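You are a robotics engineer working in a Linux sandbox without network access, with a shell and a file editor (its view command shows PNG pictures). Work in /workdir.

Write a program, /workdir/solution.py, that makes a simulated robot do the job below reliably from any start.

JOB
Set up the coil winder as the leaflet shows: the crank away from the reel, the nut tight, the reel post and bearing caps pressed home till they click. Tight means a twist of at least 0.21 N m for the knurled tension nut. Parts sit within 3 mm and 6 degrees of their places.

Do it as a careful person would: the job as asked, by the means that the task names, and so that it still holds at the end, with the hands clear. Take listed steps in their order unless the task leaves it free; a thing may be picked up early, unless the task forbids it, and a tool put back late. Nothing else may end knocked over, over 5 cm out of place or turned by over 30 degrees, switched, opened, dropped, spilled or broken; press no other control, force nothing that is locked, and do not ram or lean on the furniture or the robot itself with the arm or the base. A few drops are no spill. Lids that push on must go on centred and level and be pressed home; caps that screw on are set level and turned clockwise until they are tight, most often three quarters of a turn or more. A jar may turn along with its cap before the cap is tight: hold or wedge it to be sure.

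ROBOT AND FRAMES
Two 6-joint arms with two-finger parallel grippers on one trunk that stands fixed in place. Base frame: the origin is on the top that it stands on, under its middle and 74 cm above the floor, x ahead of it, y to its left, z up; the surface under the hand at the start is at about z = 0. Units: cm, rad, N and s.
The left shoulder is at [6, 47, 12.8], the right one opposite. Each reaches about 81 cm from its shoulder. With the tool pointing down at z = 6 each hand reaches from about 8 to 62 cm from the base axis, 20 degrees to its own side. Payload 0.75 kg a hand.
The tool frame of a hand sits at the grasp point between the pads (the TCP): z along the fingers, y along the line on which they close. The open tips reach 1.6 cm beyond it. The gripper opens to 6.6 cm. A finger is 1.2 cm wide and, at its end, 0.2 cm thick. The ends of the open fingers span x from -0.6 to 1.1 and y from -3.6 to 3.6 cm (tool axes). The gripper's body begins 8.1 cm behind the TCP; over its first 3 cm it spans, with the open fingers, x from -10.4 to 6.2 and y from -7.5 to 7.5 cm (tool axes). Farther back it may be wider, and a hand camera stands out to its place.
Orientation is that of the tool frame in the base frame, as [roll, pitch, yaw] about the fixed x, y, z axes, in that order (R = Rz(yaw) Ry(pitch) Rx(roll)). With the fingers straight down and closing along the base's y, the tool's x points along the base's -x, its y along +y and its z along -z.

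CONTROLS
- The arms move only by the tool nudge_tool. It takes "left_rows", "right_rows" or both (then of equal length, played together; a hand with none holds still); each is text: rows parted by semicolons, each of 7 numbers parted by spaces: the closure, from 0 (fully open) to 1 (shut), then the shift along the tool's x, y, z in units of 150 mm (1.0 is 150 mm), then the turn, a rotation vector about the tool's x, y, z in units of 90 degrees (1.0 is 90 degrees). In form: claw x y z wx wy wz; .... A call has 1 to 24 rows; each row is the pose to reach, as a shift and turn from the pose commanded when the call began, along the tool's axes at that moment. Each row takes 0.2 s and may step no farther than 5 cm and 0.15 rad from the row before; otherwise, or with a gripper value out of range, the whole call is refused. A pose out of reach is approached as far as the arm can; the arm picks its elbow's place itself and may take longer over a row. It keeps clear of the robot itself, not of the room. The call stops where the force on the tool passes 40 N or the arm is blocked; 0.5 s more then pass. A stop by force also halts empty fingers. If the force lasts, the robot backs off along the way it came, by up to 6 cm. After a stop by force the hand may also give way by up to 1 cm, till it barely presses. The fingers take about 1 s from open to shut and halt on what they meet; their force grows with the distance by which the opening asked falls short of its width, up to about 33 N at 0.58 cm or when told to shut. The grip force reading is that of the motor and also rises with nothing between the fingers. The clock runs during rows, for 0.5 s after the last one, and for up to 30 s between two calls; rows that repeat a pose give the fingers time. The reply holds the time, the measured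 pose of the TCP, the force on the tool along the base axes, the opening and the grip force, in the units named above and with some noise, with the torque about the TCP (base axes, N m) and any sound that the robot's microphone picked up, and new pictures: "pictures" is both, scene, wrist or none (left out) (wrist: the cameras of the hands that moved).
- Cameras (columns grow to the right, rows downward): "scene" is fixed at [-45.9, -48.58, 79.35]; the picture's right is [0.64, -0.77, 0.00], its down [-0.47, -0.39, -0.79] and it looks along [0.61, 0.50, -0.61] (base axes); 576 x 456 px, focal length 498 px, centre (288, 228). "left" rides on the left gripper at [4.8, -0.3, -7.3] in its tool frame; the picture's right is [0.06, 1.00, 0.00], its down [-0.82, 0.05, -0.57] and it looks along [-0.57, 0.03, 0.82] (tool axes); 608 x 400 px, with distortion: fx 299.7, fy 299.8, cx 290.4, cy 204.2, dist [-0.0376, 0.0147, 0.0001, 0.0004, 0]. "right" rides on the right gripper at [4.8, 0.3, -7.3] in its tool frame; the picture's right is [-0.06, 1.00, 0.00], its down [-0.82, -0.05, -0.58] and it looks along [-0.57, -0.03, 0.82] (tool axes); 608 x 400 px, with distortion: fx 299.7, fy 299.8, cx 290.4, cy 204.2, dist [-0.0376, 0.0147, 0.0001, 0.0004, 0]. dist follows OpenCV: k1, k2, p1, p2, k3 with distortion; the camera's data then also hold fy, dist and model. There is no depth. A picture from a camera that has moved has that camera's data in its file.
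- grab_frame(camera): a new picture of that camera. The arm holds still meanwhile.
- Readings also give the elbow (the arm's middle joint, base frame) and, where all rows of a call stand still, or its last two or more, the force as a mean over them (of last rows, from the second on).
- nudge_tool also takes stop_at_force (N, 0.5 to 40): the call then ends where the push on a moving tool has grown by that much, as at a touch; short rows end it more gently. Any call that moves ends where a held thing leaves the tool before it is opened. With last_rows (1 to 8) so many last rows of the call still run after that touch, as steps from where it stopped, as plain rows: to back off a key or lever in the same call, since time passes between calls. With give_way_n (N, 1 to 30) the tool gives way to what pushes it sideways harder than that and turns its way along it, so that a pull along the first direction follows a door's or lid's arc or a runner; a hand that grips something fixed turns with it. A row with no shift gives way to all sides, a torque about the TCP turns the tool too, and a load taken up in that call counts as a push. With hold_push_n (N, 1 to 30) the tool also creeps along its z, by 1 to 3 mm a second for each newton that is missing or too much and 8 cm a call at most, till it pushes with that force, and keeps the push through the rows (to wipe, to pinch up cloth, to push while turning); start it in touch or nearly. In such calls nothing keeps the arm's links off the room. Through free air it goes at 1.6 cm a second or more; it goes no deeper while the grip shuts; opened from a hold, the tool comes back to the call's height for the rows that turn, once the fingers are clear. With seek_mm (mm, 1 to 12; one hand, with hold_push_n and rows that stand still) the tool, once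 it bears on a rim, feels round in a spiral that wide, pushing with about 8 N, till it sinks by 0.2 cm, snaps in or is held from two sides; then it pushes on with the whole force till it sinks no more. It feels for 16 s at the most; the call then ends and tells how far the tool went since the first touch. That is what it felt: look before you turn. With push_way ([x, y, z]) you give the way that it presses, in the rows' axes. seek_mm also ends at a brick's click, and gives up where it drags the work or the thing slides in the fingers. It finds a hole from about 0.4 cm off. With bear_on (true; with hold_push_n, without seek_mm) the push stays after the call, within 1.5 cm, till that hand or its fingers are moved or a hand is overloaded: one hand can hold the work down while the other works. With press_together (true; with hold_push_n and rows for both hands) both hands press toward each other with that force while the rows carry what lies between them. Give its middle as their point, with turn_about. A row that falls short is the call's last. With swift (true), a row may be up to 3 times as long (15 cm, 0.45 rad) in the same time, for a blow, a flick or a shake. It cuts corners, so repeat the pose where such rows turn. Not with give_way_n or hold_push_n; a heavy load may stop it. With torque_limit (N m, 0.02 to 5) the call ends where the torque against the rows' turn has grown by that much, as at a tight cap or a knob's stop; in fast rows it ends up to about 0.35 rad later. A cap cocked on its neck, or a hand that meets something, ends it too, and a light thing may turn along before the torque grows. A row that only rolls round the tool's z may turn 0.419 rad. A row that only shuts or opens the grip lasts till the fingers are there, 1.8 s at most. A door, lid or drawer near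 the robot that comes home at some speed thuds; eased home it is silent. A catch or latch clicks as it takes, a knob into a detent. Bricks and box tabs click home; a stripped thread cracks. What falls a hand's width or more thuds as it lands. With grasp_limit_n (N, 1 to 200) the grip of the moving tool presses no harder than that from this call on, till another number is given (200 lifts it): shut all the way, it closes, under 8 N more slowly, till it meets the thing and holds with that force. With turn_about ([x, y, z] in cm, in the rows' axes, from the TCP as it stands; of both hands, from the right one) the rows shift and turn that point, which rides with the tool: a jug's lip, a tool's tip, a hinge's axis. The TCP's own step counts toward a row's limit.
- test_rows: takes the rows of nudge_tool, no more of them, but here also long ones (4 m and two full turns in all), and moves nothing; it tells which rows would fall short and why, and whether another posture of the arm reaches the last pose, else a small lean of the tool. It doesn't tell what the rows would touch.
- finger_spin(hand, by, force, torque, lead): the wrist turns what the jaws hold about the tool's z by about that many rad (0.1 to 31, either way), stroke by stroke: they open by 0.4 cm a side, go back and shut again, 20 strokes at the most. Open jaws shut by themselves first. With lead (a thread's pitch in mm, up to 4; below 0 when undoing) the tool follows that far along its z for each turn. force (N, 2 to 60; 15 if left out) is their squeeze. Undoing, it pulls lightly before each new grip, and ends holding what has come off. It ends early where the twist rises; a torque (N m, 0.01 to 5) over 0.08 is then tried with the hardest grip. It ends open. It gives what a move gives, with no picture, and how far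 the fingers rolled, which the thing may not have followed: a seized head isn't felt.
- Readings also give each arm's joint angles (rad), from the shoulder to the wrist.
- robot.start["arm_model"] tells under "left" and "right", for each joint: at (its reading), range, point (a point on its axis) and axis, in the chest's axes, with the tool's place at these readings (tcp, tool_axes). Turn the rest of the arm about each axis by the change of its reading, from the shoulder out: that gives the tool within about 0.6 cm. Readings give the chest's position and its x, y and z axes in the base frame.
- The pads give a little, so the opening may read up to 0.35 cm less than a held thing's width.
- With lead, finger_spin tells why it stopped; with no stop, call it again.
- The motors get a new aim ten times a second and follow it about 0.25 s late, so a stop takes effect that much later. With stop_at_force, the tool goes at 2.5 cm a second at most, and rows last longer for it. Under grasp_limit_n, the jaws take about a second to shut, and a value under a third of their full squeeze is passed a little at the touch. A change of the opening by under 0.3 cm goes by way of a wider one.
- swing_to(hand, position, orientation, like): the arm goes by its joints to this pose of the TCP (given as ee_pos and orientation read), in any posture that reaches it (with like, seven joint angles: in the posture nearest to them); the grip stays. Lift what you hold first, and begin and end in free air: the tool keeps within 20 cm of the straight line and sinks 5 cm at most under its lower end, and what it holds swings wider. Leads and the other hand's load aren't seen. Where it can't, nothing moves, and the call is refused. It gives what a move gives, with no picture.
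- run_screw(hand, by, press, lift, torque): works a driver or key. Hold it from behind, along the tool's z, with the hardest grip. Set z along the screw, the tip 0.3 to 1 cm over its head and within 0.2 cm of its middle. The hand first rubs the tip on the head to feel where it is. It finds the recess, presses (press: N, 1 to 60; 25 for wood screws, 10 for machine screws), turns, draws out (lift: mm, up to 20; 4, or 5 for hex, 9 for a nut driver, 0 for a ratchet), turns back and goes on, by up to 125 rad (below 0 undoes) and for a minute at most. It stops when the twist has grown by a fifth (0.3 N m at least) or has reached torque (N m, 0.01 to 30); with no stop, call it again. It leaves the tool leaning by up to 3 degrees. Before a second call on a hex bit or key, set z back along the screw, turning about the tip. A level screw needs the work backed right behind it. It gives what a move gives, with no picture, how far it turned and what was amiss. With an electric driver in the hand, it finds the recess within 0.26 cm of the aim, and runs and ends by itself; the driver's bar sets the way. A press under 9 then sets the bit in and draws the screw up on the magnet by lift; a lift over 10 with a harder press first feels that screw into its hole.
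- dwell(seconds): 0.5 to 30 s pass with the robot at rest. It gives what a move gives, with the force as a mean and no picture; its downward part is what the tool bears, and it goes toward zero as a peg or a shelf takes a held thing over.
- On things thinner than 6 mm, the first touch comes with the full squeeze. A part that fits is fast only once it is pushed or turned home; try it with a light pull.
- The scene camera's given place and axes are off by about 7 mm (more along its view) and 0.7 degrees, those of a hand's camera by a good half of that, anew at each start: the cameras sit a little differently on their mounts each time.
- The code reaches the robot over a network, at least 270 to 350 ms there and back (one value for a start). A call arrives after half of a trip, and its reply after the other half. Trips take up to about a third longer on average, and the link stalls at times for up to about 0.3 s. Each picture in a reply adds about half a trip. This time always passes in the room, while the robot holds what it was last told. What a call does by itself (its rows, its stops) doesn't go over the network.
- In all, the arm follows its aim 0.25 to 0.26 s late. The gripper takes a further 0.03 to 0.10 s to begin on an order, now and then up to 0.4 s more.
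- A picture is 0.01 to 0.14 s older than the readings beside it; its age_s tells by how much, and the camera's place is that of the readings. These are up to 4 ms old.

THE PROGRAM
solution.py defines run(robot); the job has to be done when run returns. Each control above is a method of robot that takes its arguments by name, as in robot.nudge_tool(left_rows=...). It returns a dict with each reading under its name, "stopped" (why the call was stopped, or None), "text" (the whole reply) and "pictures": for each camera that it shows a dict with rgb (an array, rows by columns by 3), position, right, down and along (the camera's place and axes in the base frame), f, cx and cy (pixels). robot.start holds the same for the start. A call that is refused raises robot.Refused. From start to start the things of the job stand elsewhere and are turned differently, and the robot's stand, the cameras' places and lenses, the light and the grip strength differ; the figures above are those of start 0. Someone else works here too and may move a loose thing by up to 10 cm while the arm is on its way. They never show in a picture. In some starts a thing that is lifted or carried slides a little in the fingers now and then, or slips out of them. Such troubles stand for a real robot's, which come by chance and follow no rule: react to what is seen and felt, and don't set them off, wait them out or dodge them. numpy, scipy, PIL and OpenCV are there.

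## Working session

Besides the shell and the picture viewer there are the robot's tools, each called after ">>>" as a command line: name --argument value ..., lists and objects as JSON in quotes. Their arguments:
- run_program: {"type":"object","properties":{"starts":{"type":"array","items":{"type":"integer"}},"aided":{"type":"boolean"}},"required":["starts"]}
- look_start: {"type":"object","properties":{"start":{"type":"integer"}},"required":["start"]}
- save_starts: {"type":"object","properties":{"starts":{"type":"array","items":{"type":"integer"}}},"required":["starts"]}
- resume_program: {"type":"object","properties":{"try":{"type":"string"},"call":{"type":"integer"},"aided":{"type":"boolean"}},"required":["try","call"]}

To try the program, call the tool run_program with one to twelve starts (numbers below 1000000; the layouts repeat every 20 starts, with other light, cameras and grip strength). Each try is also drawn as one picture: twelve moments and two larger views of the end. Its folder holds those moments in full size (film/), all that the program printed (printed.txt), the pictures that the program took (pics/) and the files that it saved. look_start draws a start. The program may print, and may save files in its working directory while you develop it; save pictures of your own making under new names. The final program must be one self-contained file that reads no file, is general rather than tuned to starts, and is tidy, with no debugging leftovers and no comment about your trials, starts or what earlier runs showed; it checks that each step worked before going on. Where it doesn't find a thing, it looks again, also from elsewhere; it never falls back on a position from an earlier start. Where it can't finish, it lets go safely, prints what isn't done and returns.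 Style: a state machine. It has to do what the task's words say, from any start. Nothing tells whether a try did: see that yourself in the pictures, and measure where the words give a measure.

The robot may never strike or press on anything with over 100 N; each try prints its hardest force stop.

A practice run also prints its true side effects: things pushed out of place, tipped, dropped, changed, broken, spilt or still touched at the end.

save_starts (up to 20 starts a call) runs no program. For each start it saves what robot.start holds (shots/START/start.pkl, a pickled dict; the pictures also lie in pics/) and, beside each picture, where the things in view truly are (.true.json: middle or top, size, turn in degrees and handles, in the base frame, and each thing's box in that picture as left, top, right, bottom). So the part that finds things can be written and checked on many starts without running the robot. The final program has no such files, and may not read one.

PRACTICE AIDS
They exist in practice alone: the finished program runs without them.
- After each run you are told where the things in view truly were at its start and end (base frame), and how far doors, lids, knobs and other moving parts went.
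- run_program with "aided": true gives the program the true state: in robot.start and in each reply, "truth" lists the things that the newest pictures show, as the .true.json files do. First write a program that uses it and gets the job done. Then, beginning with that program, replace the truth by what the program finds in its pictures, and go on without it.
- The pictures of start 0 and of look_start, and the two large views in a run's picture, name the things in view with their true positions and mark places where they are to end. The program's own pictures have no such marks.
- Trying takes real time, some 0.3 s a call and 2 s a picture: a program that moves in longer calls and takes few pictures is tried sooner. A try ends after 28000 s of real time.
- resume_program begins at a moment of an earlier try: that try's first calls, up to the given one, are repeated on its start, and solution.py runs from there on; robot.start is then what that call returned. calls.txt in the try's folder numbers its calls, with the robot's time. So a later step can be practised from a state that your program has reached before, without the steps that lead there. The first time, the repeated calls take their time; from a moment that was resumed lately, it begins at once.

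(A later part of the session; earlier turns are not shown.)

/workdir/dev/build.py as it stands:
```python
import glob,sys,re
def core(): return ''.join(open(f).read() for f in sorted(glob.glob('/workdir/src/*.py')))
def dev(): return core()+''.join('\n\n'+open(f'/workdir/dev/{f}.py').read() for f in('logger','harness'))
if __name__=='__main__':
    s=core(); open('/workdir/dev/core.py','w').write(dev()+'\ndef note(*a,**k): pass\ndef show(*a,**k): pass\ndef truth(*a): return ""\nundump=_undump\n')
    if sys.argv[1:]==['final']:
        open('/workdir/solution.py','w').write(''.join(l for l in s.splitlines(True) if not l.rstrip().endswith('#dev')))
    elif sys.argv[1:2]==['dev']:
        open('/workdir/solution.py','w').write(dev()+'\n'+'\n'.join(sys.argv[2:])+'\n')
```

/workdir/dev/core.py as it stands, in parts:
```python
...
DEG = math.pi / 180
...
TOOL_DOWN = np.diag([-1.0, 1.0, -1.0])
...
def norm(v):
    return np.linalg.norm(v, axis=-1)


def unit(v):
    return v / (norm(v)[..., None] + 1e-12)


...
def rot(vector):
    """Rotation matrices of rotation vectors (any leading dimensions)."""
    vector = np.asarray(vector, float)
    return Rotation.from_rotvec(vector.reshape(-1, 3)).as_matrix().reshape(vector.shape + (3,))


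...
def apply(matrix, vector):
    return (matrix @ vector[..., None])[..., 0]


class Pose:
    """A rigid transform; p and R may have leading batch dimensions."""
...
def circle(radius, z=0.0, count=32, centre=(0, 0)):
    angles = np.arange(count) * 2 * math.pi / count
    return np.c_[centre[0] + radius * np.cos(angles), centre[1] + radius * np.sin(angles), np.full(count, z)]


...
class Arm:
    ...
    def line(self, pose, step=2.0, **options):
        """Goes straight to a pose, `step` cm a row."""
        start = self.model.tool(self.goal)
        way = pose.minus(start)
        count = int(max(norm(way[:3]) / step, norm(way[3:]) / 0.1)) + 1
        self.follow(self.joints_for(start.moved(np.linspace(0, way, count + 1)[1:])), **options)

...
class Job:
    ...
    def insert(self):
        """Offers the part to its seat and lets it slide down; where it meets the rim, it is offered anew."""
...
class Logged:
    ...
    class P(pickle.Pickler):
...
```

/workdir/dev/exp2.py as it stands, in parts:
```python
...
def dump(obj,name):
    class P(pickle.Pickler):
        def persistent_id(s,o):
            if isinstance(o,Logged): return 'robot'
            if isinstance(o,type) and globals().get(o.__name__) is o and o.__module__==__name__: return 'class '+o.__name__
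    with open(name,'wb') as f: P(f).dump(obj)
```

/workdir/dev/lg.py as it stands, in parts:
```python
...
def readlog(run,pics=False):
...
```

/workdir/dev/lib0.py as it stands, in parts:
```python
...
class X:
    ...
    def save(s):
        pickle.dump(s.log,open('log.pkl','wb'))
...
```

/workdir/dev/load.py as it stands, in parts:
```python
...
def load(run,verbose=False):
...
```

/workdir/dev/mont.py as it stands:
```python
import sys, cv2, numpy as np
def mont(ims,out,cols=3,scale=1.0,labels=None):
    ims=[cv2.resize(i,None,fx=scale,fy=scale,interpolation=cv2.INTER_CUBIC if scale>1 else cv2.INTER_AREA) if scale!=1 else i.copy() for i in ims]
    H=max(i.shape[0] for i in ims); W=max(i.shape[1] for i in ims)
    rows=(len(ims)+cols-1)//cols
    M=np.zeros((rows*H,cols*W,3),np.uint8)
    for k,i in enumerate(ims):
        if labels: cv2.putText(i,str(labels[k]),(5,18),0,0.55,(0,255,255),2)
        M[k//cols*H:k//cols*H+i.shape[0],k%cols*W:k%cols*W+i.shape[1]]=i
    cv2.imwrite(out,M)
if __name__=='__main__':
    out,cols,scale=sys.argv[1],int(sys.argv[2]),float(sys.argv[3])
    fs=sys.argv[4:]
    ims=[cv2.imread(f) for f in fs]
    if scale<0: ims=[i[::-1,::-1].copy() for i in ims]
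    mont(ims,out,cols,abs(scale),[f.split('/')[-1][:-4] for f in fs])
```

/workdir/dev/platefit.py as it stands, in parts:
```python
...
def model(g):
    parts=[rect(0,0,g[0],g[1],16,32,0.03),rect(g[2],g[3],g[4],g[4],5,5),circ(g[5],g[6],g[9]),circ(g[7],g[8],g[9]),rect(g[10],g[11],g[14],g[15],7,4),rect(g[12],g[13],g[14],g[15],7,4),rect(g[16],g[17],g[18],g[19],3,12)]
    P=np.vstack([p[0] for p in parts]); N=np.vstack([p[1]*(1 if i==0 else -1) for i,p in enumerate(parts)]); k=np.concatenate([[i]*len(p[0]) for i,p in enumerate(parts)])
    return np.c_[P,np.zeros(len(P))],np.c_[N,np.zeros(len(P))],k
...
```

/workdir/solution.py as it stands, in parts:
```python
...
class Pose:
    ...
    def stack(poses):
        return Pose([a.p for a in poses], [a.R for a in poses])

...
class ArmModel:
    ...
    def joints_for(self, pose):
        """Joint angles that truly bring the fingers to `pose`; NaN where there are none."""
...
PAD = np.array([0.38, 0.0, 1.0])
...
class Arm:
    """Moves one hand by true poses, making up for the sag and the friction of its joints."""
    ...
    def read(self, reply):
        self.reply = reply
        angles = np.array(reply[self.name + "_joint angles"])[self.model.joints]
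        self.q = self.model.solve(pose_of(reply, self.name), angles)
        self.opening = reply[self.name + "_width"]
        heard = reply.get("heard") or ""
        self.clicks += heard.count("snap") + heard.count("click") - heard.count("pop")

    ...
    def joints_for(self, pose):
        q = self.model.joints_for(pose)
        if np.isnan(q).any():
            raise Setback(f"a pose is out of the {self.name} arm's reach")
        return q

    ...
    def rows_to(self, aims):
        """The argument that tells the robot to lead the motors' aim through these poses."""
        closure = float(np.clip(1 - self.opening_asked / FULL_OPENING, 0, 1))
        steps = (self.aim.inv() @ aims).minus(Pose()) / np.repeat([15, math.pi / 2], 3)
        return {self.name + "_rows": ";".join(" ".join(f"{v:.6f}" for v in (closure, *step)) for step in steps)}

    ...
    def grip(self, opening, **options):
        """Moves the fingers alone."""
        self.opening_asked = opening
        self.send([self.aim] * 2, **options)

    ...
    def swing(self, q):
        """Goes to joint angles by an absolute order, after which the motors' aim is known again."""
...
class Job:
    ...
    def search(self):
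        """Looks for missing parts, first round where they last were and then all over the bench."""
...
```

```bash
cd /workdir && cat dev/lg.py; cat > /tmp/t1.py <<'EOF'
import sys; sys.path.insert(0,'/workdir/dev')
from lg import *
for run,ns in (('024_start0',[281,620]),('024_start2',[49,403]),('024_start4',[342]),('024_start10',[206]),('024_start14',[45,185]),('024_start15',[529,530,531,533,534,535,537,539]),('024_start9',[90,91,92,94,95,100,102])):
    L=readlog(run)
    for n in ns: print(run,n,L[n][0],list(L[n][1].values())[0].count(';')+1,L[n][2]['text'][:330])
EOF
./py /tmp/t1.py; ./n 024_start2 40 113 | cut -c1-140 | grep -i "nut\|exam\|asked"
```

```text
import sys; sys.path.insert(0,'/workdir/dev')
import pickle, glob, json, re, os
from core import *
from mont import mont
np.set_printoptions(precision=3,suppress=True,linewidth=200)
def rdir(run): return glob.glob(f'/workdir/runs/{run}')[0]
def readlog(run,pics=False):
    d=rdir(run); L=[]; f=open(d+'/log2.pkl','rb')
    while True:
        try: L.append(pickle.load(f))
        except Exception: break
    if pics:
        F={h:sorted(glob.glob(f'{d}/pics/*_{h}.png'),key=lambda s:int(os.path.basename(s).split('_')[0])) for h in('left','right','scene')}
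        for n,k,r in L:
            for h,p in r['pictures'].items():
                if F[h]: p['file']=F[h].pop(0); p['rgb']=cv2.imread(p['file'])[...,::-1]
    return L
import core
class NS:
    def __init__(s,**k): s.__dict__.update(k)
def crop(v,c,size,out=300,draw=None):
    px=v.project(np.array(c,float)); s=out/(size*300/v.local(np.array(c,float))[2]); A=np.array([[-s,0,out/2+s*px[0]],[0,-s,out/2+s*px[1]]])
    im=cv2.warpAffine(np.ascontiguousarray(v.image[...,::-1]),A,(out,out),flags=cv2.INTER_CUBIC)
    for pts,col in draw or []:
        if len(pts):
            for p in v.project(pts)@A[:,:2].T+A[:,2]: cv2.circle(im,(int(p[0]*8),int(p[1]*8)),5,col,-1,cv2.LINE_AA,3)
    return im
def ck(run,name):
    f=sorted(glob.glob(f'/workdir/runs/{run}/ck/*{name}*.pkl'))[0]; return core.undump(f,None)
def cpic(b,extra=()):
    h=(b.clutter.field<0).sum(-1)*.5; im=cv2.applyColorMap((h*8).clip(0,255).astype(np.uint8),cv2.COLORMAP_JET); im[h==0]=255; im=cv2.resize(im,None,fx=3,fy=3,interpolation=cv2.INTER_NEAREST)
    im=np.vstack([np.full((150,im.shape[1],3),245,np.uint8),im]); o=np.array(Clutter.AREA[0])-[25,0]
    for pc,P in b.obstacles(()): cv2.polylines(im,[cv2.convexHull((((P(pc.corners)[:,:2]-o)*6+1)[:,::-1]).astype(np.int32))],True,(0,0,0))
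    return np.ascontiguousarray(im[::-1,::-1])
024_start0 281 test_rows 14 left hand would fall short: row 13, 14 (row 13: joint 6 at its end (1 is at the shoulder); short by 0.4 cm and 0.785 rad; another posture of the arm reaches the last pose)
024_start0 620 test_rows 16 right hand would fall short: row 13, 14, 15, 16 (row 13: joint 6 at its end (1 is at the shoulder); short by 0.3 cm and 0.82 rad; another posture of the arm reaches the last pose)
024_start2 49 test_rows 15 left hand would fall short: row 14, 15 (row 14: joint 6 at its end (1 is at the shoulder); short by 0.3 cm and 0.733 rad; another posture of the arm reaches the last pose)
024_start2 403 test_rows 17 left hand would fall short: row 14, 15, 16, 17 (row 14: joint 6 at its end (1 is at the shoulder); short by 0.4 cm and 0.82 rad; another posture of the arm reaches the last pose)
024_start4 342 test_rows 15 left hand would fall short: row 13, 14, 15 (row 13: joint 6 at its end (1 is at the shoulder); short by 0.4 cm and 0.89 rad; another posture of the arm reaches the last pose)
024_start10 206 test_rows 19 left hand would fall short: row 17, 18, 19 (row 17: the arm would meet the robot's body; short by 1.1 cm and 0.087 rad; no clear posture reaches the last pose from here; it does with the tool turned by [0.035, 0.227, -0.122] rad about the base axes)
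024_start14 45 test_rows 21 left hand would fall short: row 19, 20, 21 (row 19: the arm would meet the robot's body; short by 0.9 cm and 0.105 rad; no clear posture reaches the last pose from here; it does with the tool turned by [0.175, 0.192, -0.035] rad about the base axes)
024_start14 185 test_rows 10 right hand would fall short: row 10 (row 10: the arm would meet the robot's body; short by 0.7 cm and 0.0 rad; no clear posture reaches the last pose from here; it does with the tool turned by [-0.227, -0.14, 0.052] rad about the base axes)
024_start15 529 test_rows 14 left hand would fall short: row 14 (row 14: the arm would meet the robot's body; short by 3.0 cm and 0.0 rad; no clear posture reaches the last pose from here)
024_start15 530 test_rows 22 left hand would fall short: row 14, 15, 16, 17, 18, 19, 20, 21, 22 (row 14: joint 6 at its end (1 is at the shoulder); short by 0.6 cm and 1.414 rad; no clear posture reaches the last pose from here)
024_start15 531 test_rows 14 left hand would fall short: row 14 (row 14: the arm would meet the robot's body; short by 2.8 cm and 0.0 rad; no clear posture reaches the last pose from here; it does with the tool turned by [0.157, -0.384, -0.314] rad about the base axes)
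024_start15 533 test_rows 16 left hand would fall short: row 16 (row 16: the arm would meet the robot's body; short by 4.2 cm and 0.017 rad; no clear posture reaches the last pose from here)
024_start15 534 test_rows 13 left hand would fall short: row 12, 13 (row 12: the arm would meet the robot's body; short by 0.4 cm and 0.0 rad; no clear posture reaches the last pose from here)
024_start15 535 test_rows 16 left hand would fall short: row 16 (row 16: the arm would meet the robot's body; short by 4.3 cm and 0.0 rad; no clear posture reaches the last pose from here)
024_start15 537 test_rows 17 left hand would fall short: row 17 (row 17: the arm would meet the robot's body; short by 4.1 cm and 0.017 rad; no clear posture reaches the last pose from here)
024_start15 539 test_rows 16 left hand would fall short: row 16 (row 16: the arm would meet the robot's body; short by 2.4 cm and 0.0 rad; no clear posture reaches the last pose from here; it does with the tool turned by [0.209, -0.035, -0.14] rad about the base axes)
024_start9 90 test_rows 12 left hand would fall short: row 10, 11, 12 (row 10: the arm would meet the robot's body; short by 1.0 cm and 0.052 rad; no clear posture reaches the last pose from here)
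024_start9 91 test_rows 16 left hand would fall short: row 14, 15, 16 (row 14: the arm would meet the robot's body; short by 0.8 cm and 0.052 rad; no clear posture reaches the last pose from here)
024_start9 92 test_rows 16 left hand would fall short: row 14, 15, 16 (row 14: the arm would meet the robot's body; short by 0.7 cm and 0.035 rad; no clear posture reaches the last pose from here; it does with the tool turned by [-0.401, 0.279, 0.192] rad about the base axes)
024_start9 94 test_rows 20 left hand would fall short: row 18, 19, 20 (row 18: the arm would meet the robot's body; short by 0.6 cm and 0.07 rad; no clear posture reaches the last pose from here)
024_start9 95 test_rows 23 left hand would fall short: row 21, 22, 23 (row 21: the arm would meet the robot's body; short by 0.5 cm and 0.087 rad; no clear posture reaches the last pose from here)
024_start9 100 test_rows 20 left hand would fall short: row 18, 19, 20 (row 18: the arm would meet the robot's body; short by 0.6 cm and 0.07 rad; no clear posture reaches the last pose from here)
024_start9 102 test_rows 15 left hand would fall short: row 13, 14, 15 (row 13: the arm would meet the robot's body; short by 0.5 cm and 0.035 rad; no clear posture reaches the last pose from here)
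43 117s found knurled tension nut 0.64 [36.34 23.36 0.7] 0.01 T[-2.37 1.38 -0.02] y27.0 t0
49 150s asked left False [15.11 33.94 8.03] 15.94 [-0.08 0.02 -1.] [-0.26 -0.97 0.] 6.60 6.60
50 150s asked left True [11.32 31.81 8.03] 16.12 [0.02 0.08 -1.] [-0.97 0.26 0.] 6.60 6.60
51 150s asked left False [14.8 33.2 8.03] 16.38 [-0.08 0.04 -1.] [-0.5 -0.87 0.] 6.60 6.60
52 150s asked left False [15.23 34.73 8.03] 15.36 [-0.09 0. -1.] [-0. -1. 0.] 6.60 6.60
78 219s has knurled tension nut 0.66 [36.37 23.36 0.7] 0.00 T[-2.74 1.43 0.01] y27.0 t0
107 302s has knurled tension nut 0.60 [36.36 23.35 0.7] 0.00 T[-2.61 1.52 -0.02] y27.0 t0
113 322s asked left True [13.05 22.95 4.5] 25.08 [-0. -0. -1.] [0.21 0.98 -0.] 2.80 2.80
```

```bash
cd /workdir && cat dev/exp5.py; cat dev/selffit.py; ls runs/020_start0; ls runs/024_start9/film | head -20
```

```text
def run(robot):
    import pickle,re
    rng=np.random.default_rng(int(abs(robot.start['right_ee_pos'][1])*1000))
    arm=Arm(robot,'left'); s=arm.side
    other=Arm(robot,'right' if s==1 else 'left'); other.swing(other.joints_for(other.parking))
    arm.swing(arm.joints_for(Pose([26,26*s,14],rot(-0.8*Z)@TOOL_DOWN)))
    out=[]
    for op in (0,0.67):
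      arm.grip(6.6*(1-op)); n=len(out)+600
      while len(out)<n:
        az=rng.uniform(-110,30)*DEG*s; z=rng.uniform(1,12); 
        if rng.random()<0.5: yaw=rng.uniform(-2.8,2.8); lean=rng.uniform(-40,40)*DEG
        else: yaw=rng.normal()*0.3; lean=rng.uniform(-75,0)*DEG; z=rng.uniform(1,8)
        R=rot((az+yaw)*Z)@rot(lean*Y)@TOOL_DOWN
        def ask(rs):
            P=[Pose(arm.model.shoulder*[1,1,0]+rot(az*Z)@[r,0,z],R) for r in rs]
            steps=(arm.aim.inv()@Pose.stack(P)).minus(Pose())/np.repeat([15,math.pi/2],3)
            try: return robot.test_rows(**{arm.name+'_rows':";".join(" ".join(f"{v:.6f}" for v in (op,*s_)) for s_ in steps)})['text']
            except robot.Refused as e: return 'REF '+str(e)
        t=ask([30,8]); m=re.search(r": row 2 \(row 2: the arm would meet the robot's body; short by ([\d.]+) cm",t)
        if not m: out.append((az,z,yaw,lean,op,None,t)); continue
        r0=8+float(m[1]); t=ask([30]+list(r0+0.2-0.1*np.arange(18)))
        out.append((az,z,yaw,lean,op,r0,t))
        if len(out)<3: print(t[:200])
    pickle.dump((out,{k:v for k,v in robot.start.items()}),open('sweep.pkl','wb'))
from lg import *
from scipy.optimize import least_squares
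D=np.load('dev/sweep2.npy'); hit=D[:,7]==1
A=rot(D[:,1:2]*Z); P=Pose(apply(A,np.c_[D[:,6],0*D[:,6],D[:,2]]),A@rot(D[:,3:4]*Z)@rot(D[:,4:5]*Y)@TOOL_DOWN); half=3.3*(1-D[:,5])
mode=sys.argv[1]
def body(c,x):
    if mode=='cyl':
        q=np.stack([norm(c[...,:2])-x[0],c[...,2]-x[1]],-1); return norm(np.maximum(q,0))+np.minimum(q.max(-1),0)-x[2]
    if mode=='box':
        q=np.stack([c[...,0]-x[0],abs(c[...,1])-x[3],c[...,2]-x[1]],-1); return norm(np.maximum(q,0))+np.minimum(q.max(-1),0)-x[2]
    return np.minimum(norm(c-x[1]*Z)-x[0]-x[2],norm(c-x[4]*Z)-x[3])
def gaps(x):
    h=x[5:].reshape(-1,4); f=(np.arange(len(h))<3)*1.; f=np.r_[f,-f]; h=np.vstack([h,h*[1,-1,1,1]]); c=placed(P,h)+P.R[:,None,:,1]*(half[:,None]*f)[...,None]
    return body(c,x)-h[:,3]
def res(x):
    g=gaps(x).min(1); return np.r_[np.where(hit,g,np.minimum(g,0)),0.1*(x-x0)]
rng=np.random.default_rng(0)
x0=np.r_[5,3,5,5,10,np.ravel([[0.4,0.2,0.5,1],[0,0.6,-2.5,2],[-.3,1,-6,3],[0,4,-9.5,4],[0,2,-16,4],[5,0.5,-8,2.5],[-8,0.5,-12,3]])]
for k in range(5):
    r=least_squares(res,x0+.6*rng.normal(size=len(x0))*(k>0),loss='soft_l1',f_scale=.3,max_nfev=70); e=res(r.x)[:len(D)]; print(mode,round(r.cost),r.x[:5].round(1),r.x[5:].reshape(-1,4).round(1).tolist(),np.percentile(e[hit],[0,1,10,90,99,100]).round(1),e[~hit].min().round(1),np.bincount(gaps(r.x).argmin(1)%7))
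calls.txt
film
film.png
pics
printed.txt
solution.py
sweep.pkl
00_0s.png
01_49s.png
02_116s.png
03_227s.png
04_381s.png
05_620s.png
06_963s.png
07_1195s.png
08_1501s.png
09_1863s.png
10_2430s.png
11_2898s.png
```

View /workdir/runs/024_start15/film.png

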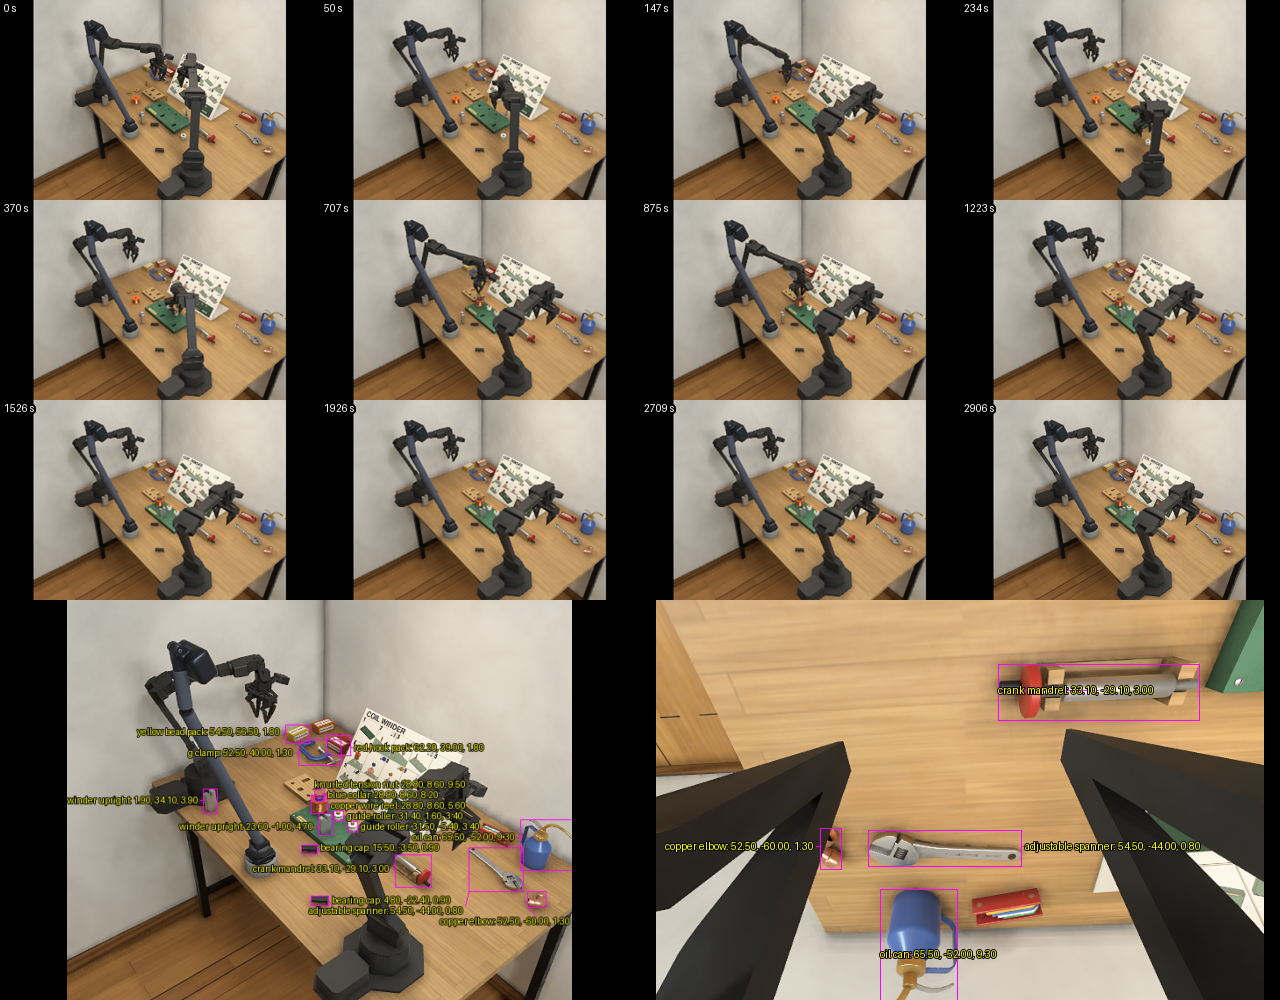

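```bash
cd /workdir && cat > /tmp/t2.py <<'EOF'
import sys; sys.path.insert(0,'/workdir/dev')
from lg import *
D=np.load('dev/sweep2.npy'); print(D.shape); D=D[D[:,7]==1]
A=rot(D[:,1:2]*Z); P=Pose(apply(A,np.c_[D[:,6],0*D[:,6],D[:,2]]),A@rot(D[:,3:4]*Z)@rot(D[:,4:5]*Y)@TOOL_DOWN); half=3.3*(1-D[:,5])
rad=unit(P.p*[1,1,0]); inward=-(P.R[:,:,2]*rad).sum(1)
im=np.full((1000,1300,3),255,np.uint8)
for col,(lo,hi) in enumerate(((0.3,0.6),(0.6,1))):
  m=(inward>lo)&(inward<=hi)&(D[:,5]>0.5)
  tip=P.p+P.R@[0.38,0,1.6]
  for t,az in zip(tip[m],D[m,1]):
    c=cv2.applyColorMap(np.uint8([[(az/DEG+110)/140*255]]),cv2.COLORMAP_JET)[0,0].tolist()
    cv2.circle(im,(int((norm(t[:2])-6)*70)+col*650,int(950-t[2]*70)),4,c,-1)
  for r in range(6,15): cv2.line(im,((r-6)*70+col*650,0),((r-6)*70+col*650,1000),(200,200,200)); cv2.putText(im,str(r),((r-6)*70+col*650,990),0,0.5,0)
for z in range(13): cv2.line(im,(0,950-z*70),(1300,950-z*70),(200,200,200)); cv2.putText(im,str(z),(0,950-z*70),0,0.5,0)
cv2.imwrite('v/g.png',im)
EOF
./py /tmp/t2.py
```

```text
(1018, 8)
```

View /workdir/v/g.png

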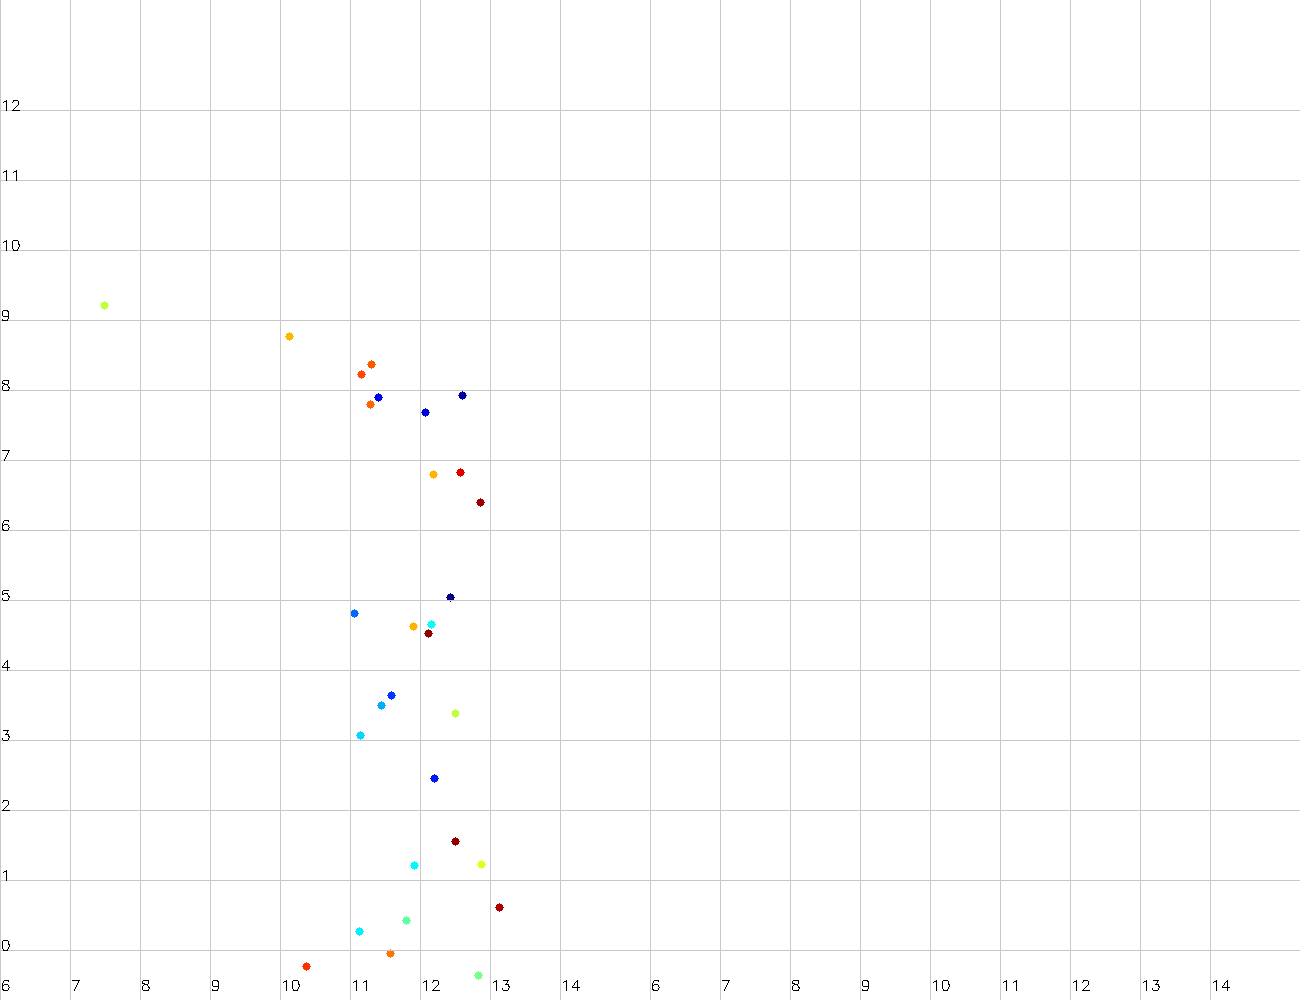

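```bash
cd /workdir && cat > dev/exp6.py <<'EOF'
def run(robot):
    import pickle,re
    key=int(abs(robot.start['right_ee_pos'][1])*1000); rng=np.random.default_rng(key)
    arm=Arm(robot,'left'); s=arm.side
    other=Arm(robot,'right'); other.swing(other.joints_for(other.parking))
    arm.swing(arm.joints_for(Pose([20,22,14],rot(-1.1*Z)@TOOL_DOWN)))
    out=[]
    def probe(az,z,yaw,lean,side,op):
        R=rot((az+yaw)*Z)@rot(side*X)@rot(lean*Y)@TOOL_DOWN
        def ask(rs):
            P=[Pose(arm.model.shoulder*[1,1,0]+rot(az*Z)@[r,0,z]-R@PAD,R) for r in rs]
            try: return robot.test_rows(**arm.rows_to(Pose.stack(P)))['text']
            except robot.Refused as e: return 'REF '+str(e)
        rs=np.r_[24,18-0.5*np.arange(23)]; t=ask(rs); m=re.search(r"\(row (\d+):",t); r0=None
        if m and int(m[1])>2:
            rs=np.r_[24,rs[int(m[1])-2]+0.2-0.07*np.arange(14)]; t=ask(rs); m=re.search(r"\(row (\d+):",t)
            if m: r0=rs[int(m[1])-1]
        out.append((az,z,yaw,lean,side,op,r0,t))
    arm.grip(1.9)
    for k in range(250): probe(rng.uniform(-135,60)*DEG,rng.uniform(0.5,9.5),0,-30*DEG,0,1.9)
    for k in range(300): probe(-80*DEG,rng.uniform(1,4.4),rng.uniform(-2.4,2.4) if k%2 else rng.normal()*0.5,rng.uniform(-50,40 if k%2 else 0)*DEG,rng.uniform(-25,25)*DEG*(k%4==1),1.9)
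    for op in (2.3,4.7):
        arm.grip(op)
        for k in range(120): probe(-108*DEG,rng.uniform(1,7.6),rng.choice([-1.57,1.57]) if op<3 else 0,rng.uniform(-50,50 if op<3 else 0)*DEG,rng.uniform(-25,25)*DEG*(op<3),op)
    pickle.dump(out,open('sweep.pkl','wb'))
EOF
(cat src/*.py | grep -v '#dev$'; cat dev/exp6.py) > solution.py
```

```text
(no output)
```

>>> run_program --starts '[0,1,2]' --aided true

```text
start 0: the program ran to its end; ended at 453 s after 1287 calls; force stops 0; side effects: none; picture: runs/025_start0/film.png
truly, at the start (base frame, cm): winder upright middle [19.3, 17.5, 3.9], turned 133.0 degrees; winder upright middle [36.3, 4.3, 3.9], turned -170.0 degrees; crank mandrel middle [28.1, -34.1, 3.0], turned -90.0 degrees; cork brake disc middle [3.3, 19.4, 0.4], turned 97.0 degrees; copper wire reel middle [19.9, 30.7, 2.0], turned -72.0 degrees; blue collar middle [2.5, 33.7, 0.6], turned -6.0 degrees; guide pin middle [30.0, 6.4, 2.3], turned 25.0 degrees; guide roller middle [33.0, -1.5, 1.0], turned 31.0 degrees; guide pin middle [37.8, -9.1, 2.3], turned 30.0 degrees; guide roller middle [37.0, -32.0, 1.0], turned -85.0 degrees; bearing cap middle [20.6, -28.3, 0.9], turned 30.0 degrees; bearing cap middle [10.3, -5.4, 0.9], turned -73.0 degrees; reel post middle [28.9, 37.3, 4.7], turned 7.0 degrees; knurled tension nut middle [27.8, 31.0, 0.7], turned 154.0 degrees; leaflet middle [52.5, -7.4, 13.3], turned -96.0 degrees; g clamp middle [47.5, 35.0, 1.3], turned 82.0 degrees
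truly, at the end (base frame, cm): winder upright middle [19.3, 17.5, 3.9], turned 133.0 degrees; winder upright middle [36.3, 4.3, 3.9], turned -170.0 degrees; crank mandrel middle [28.1, -34.1, 3.0], turned -90.0 degrees; cork brake disc middle [3.3, 19.4, 0.4], turned 97.0 degrees; copper wire reel middle [19.9, 30.7, 2.0], turned -72.0 degrees; blue collar middle [2.5, 33.7, 0.6], turned -6.0 degrees; guide pin middle [30.0, 6.4, 2.3], turned 25.0 degrees; guide roller middle [33.0, -1.5, 1.0], turned 31.0 degrees; guide pin middle [37.8, -9.1, 2.3], turned 30.0 degrees; guide roller middle [37.0, -32.0, 1.0], turned -85.0 degrees; bearing cap middle [20.6, -28.3, 0.9], turned 30.0 degrees; bearing cap middle [10.3, -5.4, 0.9], turned -73.0 degrees; reel post middle [28.9, 37.3, 4.7], turned 7.0 degrees; knurled tension nut middle [27.8, 31.0, 0.7], turned 154.0 degrees; adjustable spanner middle [49.5, -49.0, 0.8], turned -98.0 degrees; g clamp middle [47.5, 35.0, 1.3], turned 82.0 degrees

start 1: the program ran to its end; ended at 509 s after 1305 calls; force stops 0; side effects: none; picture: runs/025_start1/film.png
truly, at the start (base frame, cm): winder upright middle [31.0, 46.9, 3.9], turned -32.0 degrees; crank mandrel middle [33.1, -29.1, 3.0], turned -90.0 degrees; cork brake disc middle [13.7, -6.4, 0.4], turned -9.0 degrees; copper wire reel middle [30.5, 36.3, 2.0], turned 107.0 degrees; blue collar middle [48.0, 24.5, 0.6], turned -104.0 degrees; guide pin middle [16.3, 0.0, 2.3], turned 164.0 degrees; guide roller middle [40.2, -16.7, 1.0], turned -150.0 degrees; guide roller middle [11.4, -19.5, 1.0], turned -110.0 degrees; bearing cap middle [37.6, -9.6, 0.9], turned 82.0 degrees; bearing cap middle [22.5, -43.8, 0.9], turned -58.0 degrees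; reel post middle [36.3, 11.0, 4.7], turned -110.0 degrees; knurled tension nut middle [3.7, 33.5, 0.7], turned 10.0 degrees; leaflet middle [55.9, -5.7, 13.3], turned -97.0 degrees; g clamp middle [52.5, 40.0, 1.3], turned 82.0 degrees; grey felt pack middle [62.0, 27.0, 1.8], turned -93.0 degrees
truly, at the end (base frame, cm): winder upright middle [31.0, 46.9, 3.9], turned -32.0 degrees; crank mandrel middle [33.1, -29.1, 3.0], turned -90.0 degrees; cork brake disc middle [13.7, -6.4, 0.4], turned -9.0 degrees; copper wire reel middle [30.5, 36.3, 2.0], turned 107.0 degrees; blue collar middle [48.0, 24.5, 0.6], turned -104.0 degrees; guide pin middle [16.3, 0.0, 2.3], turned 164.0 degrees; guide roller middle [40.2, -16.7, 1.0], turned -150.0 degrees; guide roller middle [11.4, -19.5, 1.0], turned -110.0 degrees; bearing cap middle [37.6, -9.6, 0.9], turned 82.0 degrees; bearing cap middle [22.5, -43.8, 0.9], turned -58.0 degrees; reel post middle [36.3, 11.0, 4.7], turned -110.0 degrees; knurled tension nut middle [3.7, 33.5, 0.7], turned 10.0 degrees; adjustable spanner middle [54.5, -44.0, 0.8], turned -98.0 degrees; copper elbow middle [52.5, -60.0, 1.3], turned -50.0 degrees; g clamp middle [52.5, 40.0, 1.3], turned 82.0 degrees; oil can middle [65.5, -52.0, 9.3], turned 70.0 degrees

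start 2: the program ran to its end; ended at 421 s after 1265 calls; force stops 0; side effects: none; picture: runs/025_start2/film.png
truly, at the start (base frame, cm): winder upright middle [43.9, 38.4, 0.8], turned -34.0 degrees; winder upright middle [27.8, 55.7, 3.9], turned 15.0 degrees; crank mandrel middle [33.1, -19.1, 3.0], turned -90.0 degrees; cork brake disc middle [17.8, 24.4, 0.4], turned 106.0 degrees; copper wire reel middle [6.6, 8.5, 2.0], turned -19.0 degrees; blue collar middle [26.8, 46.3, 0.6], turned 107.0 degrees; guide pin middle [12.5, 22.9, 2.3], turned 20.0 degrees; guide roller middle [21.5, -30.2, 1.0], turned -53.0 degrees; guide pin middle [11.5, 34.6, 0.6], turned 11.0 degrees; guide roller middle [11.8, -9.0, 1.0], turned -133.0 degrees; bearing cap middle [40.4, -28.6, 0.9], turned -32.0 degrees; bearing cap middle [37.2, 6.6, 0.9], turned -79.0 degrees; reel post middle [24.7, 35.8, 4.7], turned 17.0 degrees; knurled tension nut middle [36.1, 23.5, 0.7], turned 27.0 degrees; copper elbow middle [52.5, -50.0, 1.3], turned -50.0 degrees; adjustable spanner middle [54.5, -34.0, 0.8], turned -98.0 degrees
truly, at the end (base frame, cm): winder upright middle [43.9, 38.4, 0.8], turned -34.0 degrees; winder upright middle [27.8, 55.7, 3.9], turned 15.0 degrees; crank mandrel middle [33.1, -19.1, 3.0], turned -90.0 degrees; cork brake disc middle [17.8, 24.4, 0.4], turned 106.0 degrees; copper wire reel middle [6.6, 8.5, 2.0], turned -19.0 degrees; blue collar middle [26.8, 46.3, 0.6], turned 107.0 degrees; guide pin middle [12.5, 22.9, 2.3], turned 20.0 degrees; guide roller middle [21.5, -30.2, 1.0], turned -53.0 degrees; guide pin middle [11.5, 34.6, 0.6], turned 11.0 degrees; guide roller middle [11.8, -9.0, 1.0], turned -133.0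 degrees; bearing cap middle [40.4, -28.6, 0.9], turned -32.0 degrees; bearing cap middle [37.2, 6.6, 0.9], turned -79.0 degrees; reel post middle [24.7, 35.8, 4.7], turned 17.0 degrees; knurled tension nut middle [36.1, 23.5, 0.7], turned 27.0 degrees; copper elbow middle [52.5, -50.0, 1.3], turned -50.0 degrees; adjustable spanner middle [54.5, -34.0, 0.8], turned -98.0 degrees
```

```bash
cd /workdir && python3 dev/build.py final && cat > /tmp/t3.py <<'EOF'
import sys; sys.path.insert(0,'/workdir/dev')
from lg import *
import collections
O=[pickle.load(open(f'runs/025_start{k}/sweep.pkl','rb')) for k in range(3)]
print(collections.Counter((re.search(r"\(row \d+: ([^;]*)",o[-1]) or [0,o[-1][:50]])[1] for x in O for o in x))
def arr(a,b): return np.array([o[:7] for x in O for o in x[a:b] if o[6] and 'body' in o[-1]])
def panel(x,y,c,xr,yr,cr,title):
    im=np.full((450,650,3),255,np.uint8); fx=lambda v:int(30+(v-xr[0])/(xr[1]-xr[0])*610); fy=lambda v:int(430-(v-yr[0])/(yr[1]-yr[0])*410)
    for v in np.arange(*xr): cv2.line(im,(fx(v),20),(fx(v),430),(210,210,210)); cv2.putText(im,f'{v:g}',(fx(v)-10,445),0,0.4,0)
    for v in np.arange(*yr): cv2.line(im,(30,fy(v)),(640,fy(v)),(210,210,210)); cv2.putText(im,f'{v:g}',(0,fy(v)),0,0.4,0)
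    for a,b,d in zip(x,y,c): cv2.circle(im,(fx(a),fy(b)),3,cv2.applyColorMap(np.uint8([[np.clip((d-cr[0])/(cr[1]-cr[0]),0,1)*255]]),cv2.COLORMAP_JET)[0,0].tolist(),-1)
    cv2.putText(im,title,(40,14),0,0.5,0); return im
A=arr(0,250); B=arr(250,550); C=arr(550,670); E=arr(670,790)
np.save('dev/sweep3.npy',np.vstack([A,B,C,E]))
b=B[abs(B[:,2])<0.4]
cv2.imwrite('v/g.png',np.vstack([np.hstack([panel(A[:,0]/DEG,A[:,6],A[:,1],(-135,61,15),(7,15),(0.5,9.5),'r vs az, col z'),panel(B[:,2]/DEG,B[:,6],B[:,3]/DEG,(-140,141,20),(9,16),(-50,40),'az-80: r vs yaw, col lean')]),
 np.hstack([panel(b[:,3]/DEG,b[:,6],b[:,1],(-50,1,5),(9,16),(1,4.4),'az-80 yaw0: r vs lean, col z'),panel(np.r_[C[:,3]*0+C[:,4]+0.9,E[:,3]]/DEG,np.r_[C[:,6],E[:,6]],np.r_[C[:,1],E[:,1]],(-50,80,10),(9,18),(1,7.6),'az-108: wide r vs lean | narrow r vs side+52, col z')])]))
EOF
./py /tmp/t3.py
```

```text
Counter({"the arm would meet the robot's body": 2289, "the arm can't take that pose from this posture": 70, 'joint 6 at its end (1 is at the shoulder)': 8, 'every row is in reach': 3})
```

View /workdir/v/g.png

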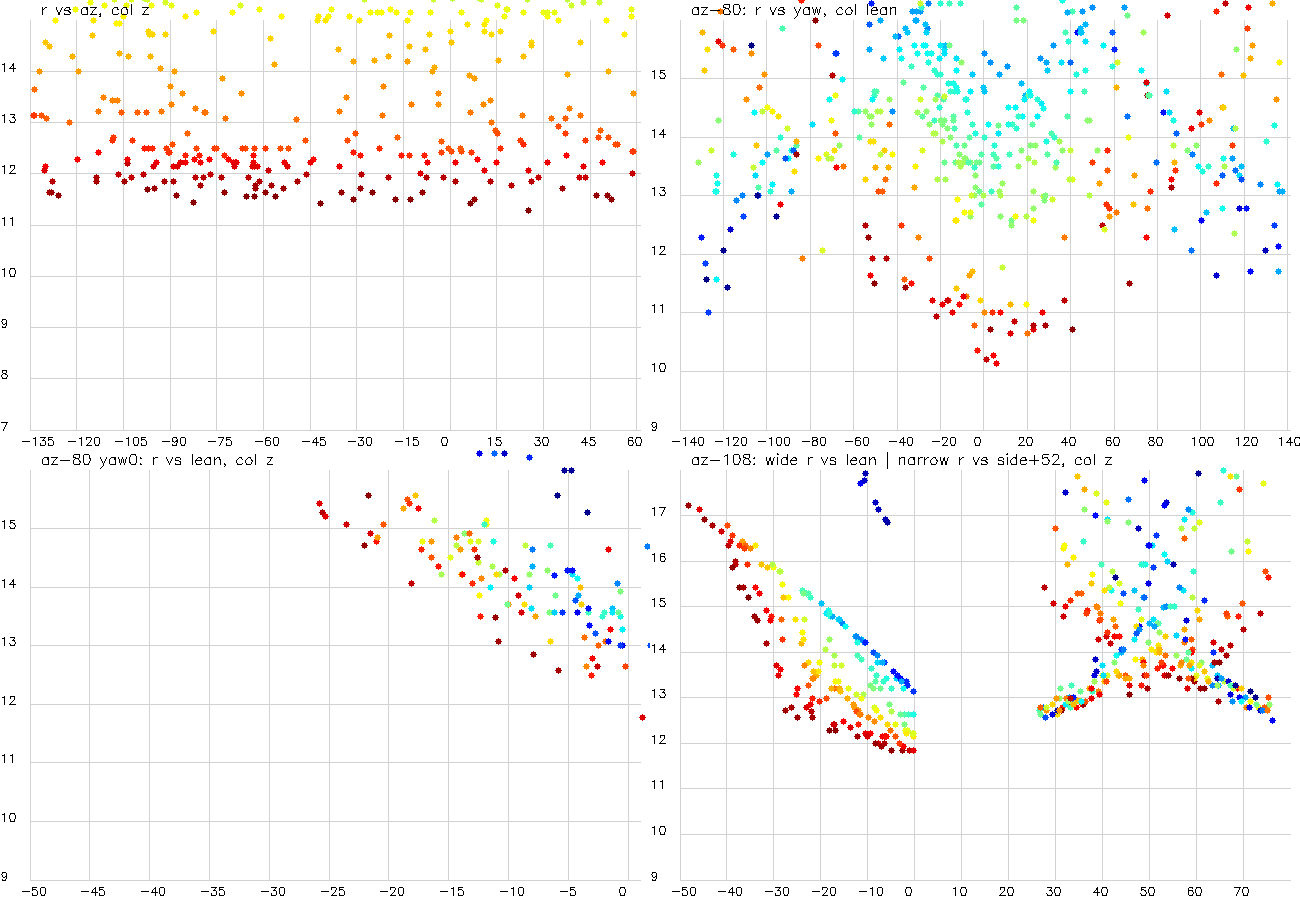

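```bash
cd /workdir && python3 - <<'EOF'
s=open('dev/exp6.py').read()
i=s.index('    arm.grip(1.9)'); j=s.index("    pickle.dump")
s=s[:i]+'''    for op in (1.7,2.8):
        arm.grip(op)
        for k in range(250): probe(-80*DEG,rng.uniform(0.6,9.5),rng.normal()*0.2,rng.uniform(5,65)*DEG,0,op)
    arm.grip(4.7)
    for k in range(200): probe(-108*DEG,rng.uniform(1,9.5),rng.choice([0.58,-0.58]),rng.uniform(-20,55)*DEG,0,4.7)
'''+s[j:]
open('dev/exp6.py','w').write(s)
EOF
(cat src/*.py | grep -v '#dev$'; cat dev/exp6.py) > solution.py
```

```text
(no output)
```

>>> run_program --starts '[0,1]' --aided true

```text
start 0: the program ran to its end; ended at 494 s after 1405 calls; force stops 0; side effects: none; picture: runs/026_start0/film.png
truly, at the start (base frame, cm): winder upright middle [19.3, 17.5, 3.9], turned 133.0 degrees; winder upright middle [36.3, 4.3, 3.9], turned -170.0 degrees; crank mandrel middle [28.1, -34.1, 3.0], turned -90.0 degrees; cork brake disc middle [3.3, 19.4, 0.4], turned 97.0 degrees; copper wire reel middle [19.9, 30.7, 2.0], turned -72.0 degrees; blue collar middle [2.5, 33.7, 0.6], turned -6.0 degrees; guide pin middle [30.0, 6.4, 2.3], turned 25.0 degrees; guide roller middle [33.0, -1.5, 1.0], turned 31.0 degrees; guide pin middle [37.8, -9.1, 2.3], turned 30.0 degrees; guide roller middle [37.0, -32.0, 1.0], turned -85.0 degrees; bearing cap middle [20.6, -28.3, 0.9], turned 30.0 degrees; bearing cap middle [10.3, -5.4, 0.9], turned -73.0 degrees; reel post middle [28.9, 37.3, 4.7], turned 7.0 degrees; knurled tension nut middle [27.8, 31.0, 0.7], turned 154.0 degrees; leaflet middle [52.5, -7.4, 13.3], turned -96.0 degrees; g clamp middle [47.5, 35.0, 1.3], turned 82.0 degrees
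truly, at the end (base frame, cm): winder upright middle [19.3, 17.5, 3.9], turned 133.0 degrees; winder upright middle [36.3, 4.3, 3.9], turned -170.0 degrees; crank mandrel middle [28.1, -34.1, 3.0], turned -90.0 degrees; cork brake disc middle [3.3, 19.4, 0.4], turned 97.0 degrees; copper wire reel middle [19.9, 30.7, 2.0], turned -72.0 degrees; blue collar middle [2.5, 33.7, 0.6], turned -6.0 degrees; guide pin middle [30.0, 6.4, 2.3], turned 25.0 degrees; guide roller middle [33.0, -1.5, 1.0], turned 31.0 degrees; guide pin middle [37.8, -9.1, 2.3], turned 30.0 degrees; guide roller middle [37.0, -32.0, 1.0], turned -85.0 degrees; bearing cap middle [20.6, -28.3, 0.9], turned 30.0 degrees; bearing cap middle [10.3, -5.4, 0.9], turned -73.0 degrees; reel post middle [28.9, 37.3, 4.7], turned 7.0 degrees; knurled tension nut middle [27.8, 31.0, 0.7], turned 154.0 degrees; adjustable spanner middle [49.5, -49.0, 0.8], turned -98.0 degrees; g clamp middle [47.5, 35.0, 1.3], turned 82.0 degrees

start 1: the program ran to its end; ended at 546 s after 1405 calls; force stops 0; side effects: none; picture: runs/026_start1/film.png
truly, at the start (base frame, cm): winder upright middle [31.0, 46.9, 3.9], turned -32.0 degrees; crank mandrel middle [33.1, -29.1, 3.0], turned -90.0 degrees; cork brake disc middle [13.7, -6.4, 0.4], turned -9.0 degrees; copper wire reel middle [30.5, 36.3, 2.0], turned 107.0 degrees; blue collar middle [48.0, 24.5, 0.6], turned -104.0 degrees; guide pin middle [16.3, 0.0, 2.3], turned 164.0 degrees; guide roller middle [40.2, -16.7, 1.0], turned -150.0 degrees; guide roller middle [11.4, -19.5, 1.0], turned -110.0 degrees; bearing cap middle [37.6, -9.6, 0.9], turned 82.0 degrees; bearing cap middle [22.5, -43.8, 0.9], turned -58.0 degrees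; reel post middle [36.3, 11.0, 4.7], turned -110.0 degrees; knurled tension nut middle [3.7, 33.5, 0.7], turned 10.0 degrees; leaflet middle [55.9, -5.7, 13.3], turned -97.0 degrees; g clamp middle [52.5, 40.0, 1.3], turned 82.0 degrees; grey felt pack middle [62.0, 27.0, 1.8], turned -93.0 degrees
truly, at the end (base frame, cm): winder upright middle [31.0, 46.9, 3.9], turned -32.0 degrees; crank mandrel middle [33.1, -29.1, 3.0], turned -90.0 degrees; cork brake disc middle [13.7, -6.4, 0.4], turned -9.0 degrees; copper wire reel middle [30.5, 36.3, 2.0], turned 107.0 degrees; blue collar middle [48.0, 24.5, 0.6], turned -104.0 degrees; guide pin middle [16.3, 0.0, 2.3], turned 164.0 degrees; guide roller middle [40.2, -16.7, 1.0], turned -150.0 degrees; guide roller middle [11.4, -19.5, 1.0], turned -110.0 degrees; bearing cap middle [37.6, -9.6, 0.9], turned 82.0 degrees; bearing cap middle [22.5, -43.8, 0.9], turned -58.0 degrees; reel post middle [36.3, 11.0, 4.7], turned -110.0 degrees; knurled tension nut middle [3.7, 33.5, 0.7], turned 10.0 degrees; adjustable spanner middle [54.5, -44.0, 0.8], turned -98.0 degrees; copper elbow middle [52.5, -60.0, 1.3], turned -50.0 degrees; g clamp middle [52.5, 40.0, 1.3], turned 82.0 degrees; oil can middle [65.5, -52.0, 9.3], turned 70.0 degrees
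```

```bash
cd /workdir && python3 dev/build.py final && python3 - <<'EOF'
s=open('/tmp/t3.py').read()
s=s.replace("runs/025_start{k}/sweep.pkl','rb')) for k in range(3)","runs/026_start{k}/sweep.pkl','rb')) for k in range(2)")
i=s.index('A=arr')
s=s[:i]+'''A=arr(0,250); B=arr(250,500); C=arr(500,700)
np.save('dev/sweep4.npy',np.vstack([A,B,C]))
a=A[(A[:,3]>0.4)&(A[:,1]<6)]
cv2.imwrite('v/g.png',np.vstack([np.hstack([panel(A[:,3]/DEG,A[:,6],A[:,1],(0,66,5),(7,14),(0.5,9.5),'op1.7 r vs lean, col z'),panel(B[:,3]/DEG,B[:,6],B[:,1],(0,66,5),(7,14),(0.5,9.5),'op2.8 r vs lean, col z')]),
 np.hstack([panel(a[:,2]/DEG,a[:,6],a[:,3]/DEG,(-35,36,5),(7,14),(23,65),'r vs yaw, col lean'),panel(C[:,3]/DEG,C[:,6],C[:,1],(-20,60,10),(9,18),(0.5,9.5),'op4.7 yaw33 r vs lean, col z')])]))
'''
open('/tmp/t4.py','w').write(s)
EOF
./py /tmp/t4.py
```

```text
Counter({"the arm would meet the robot's body": 1400})
```

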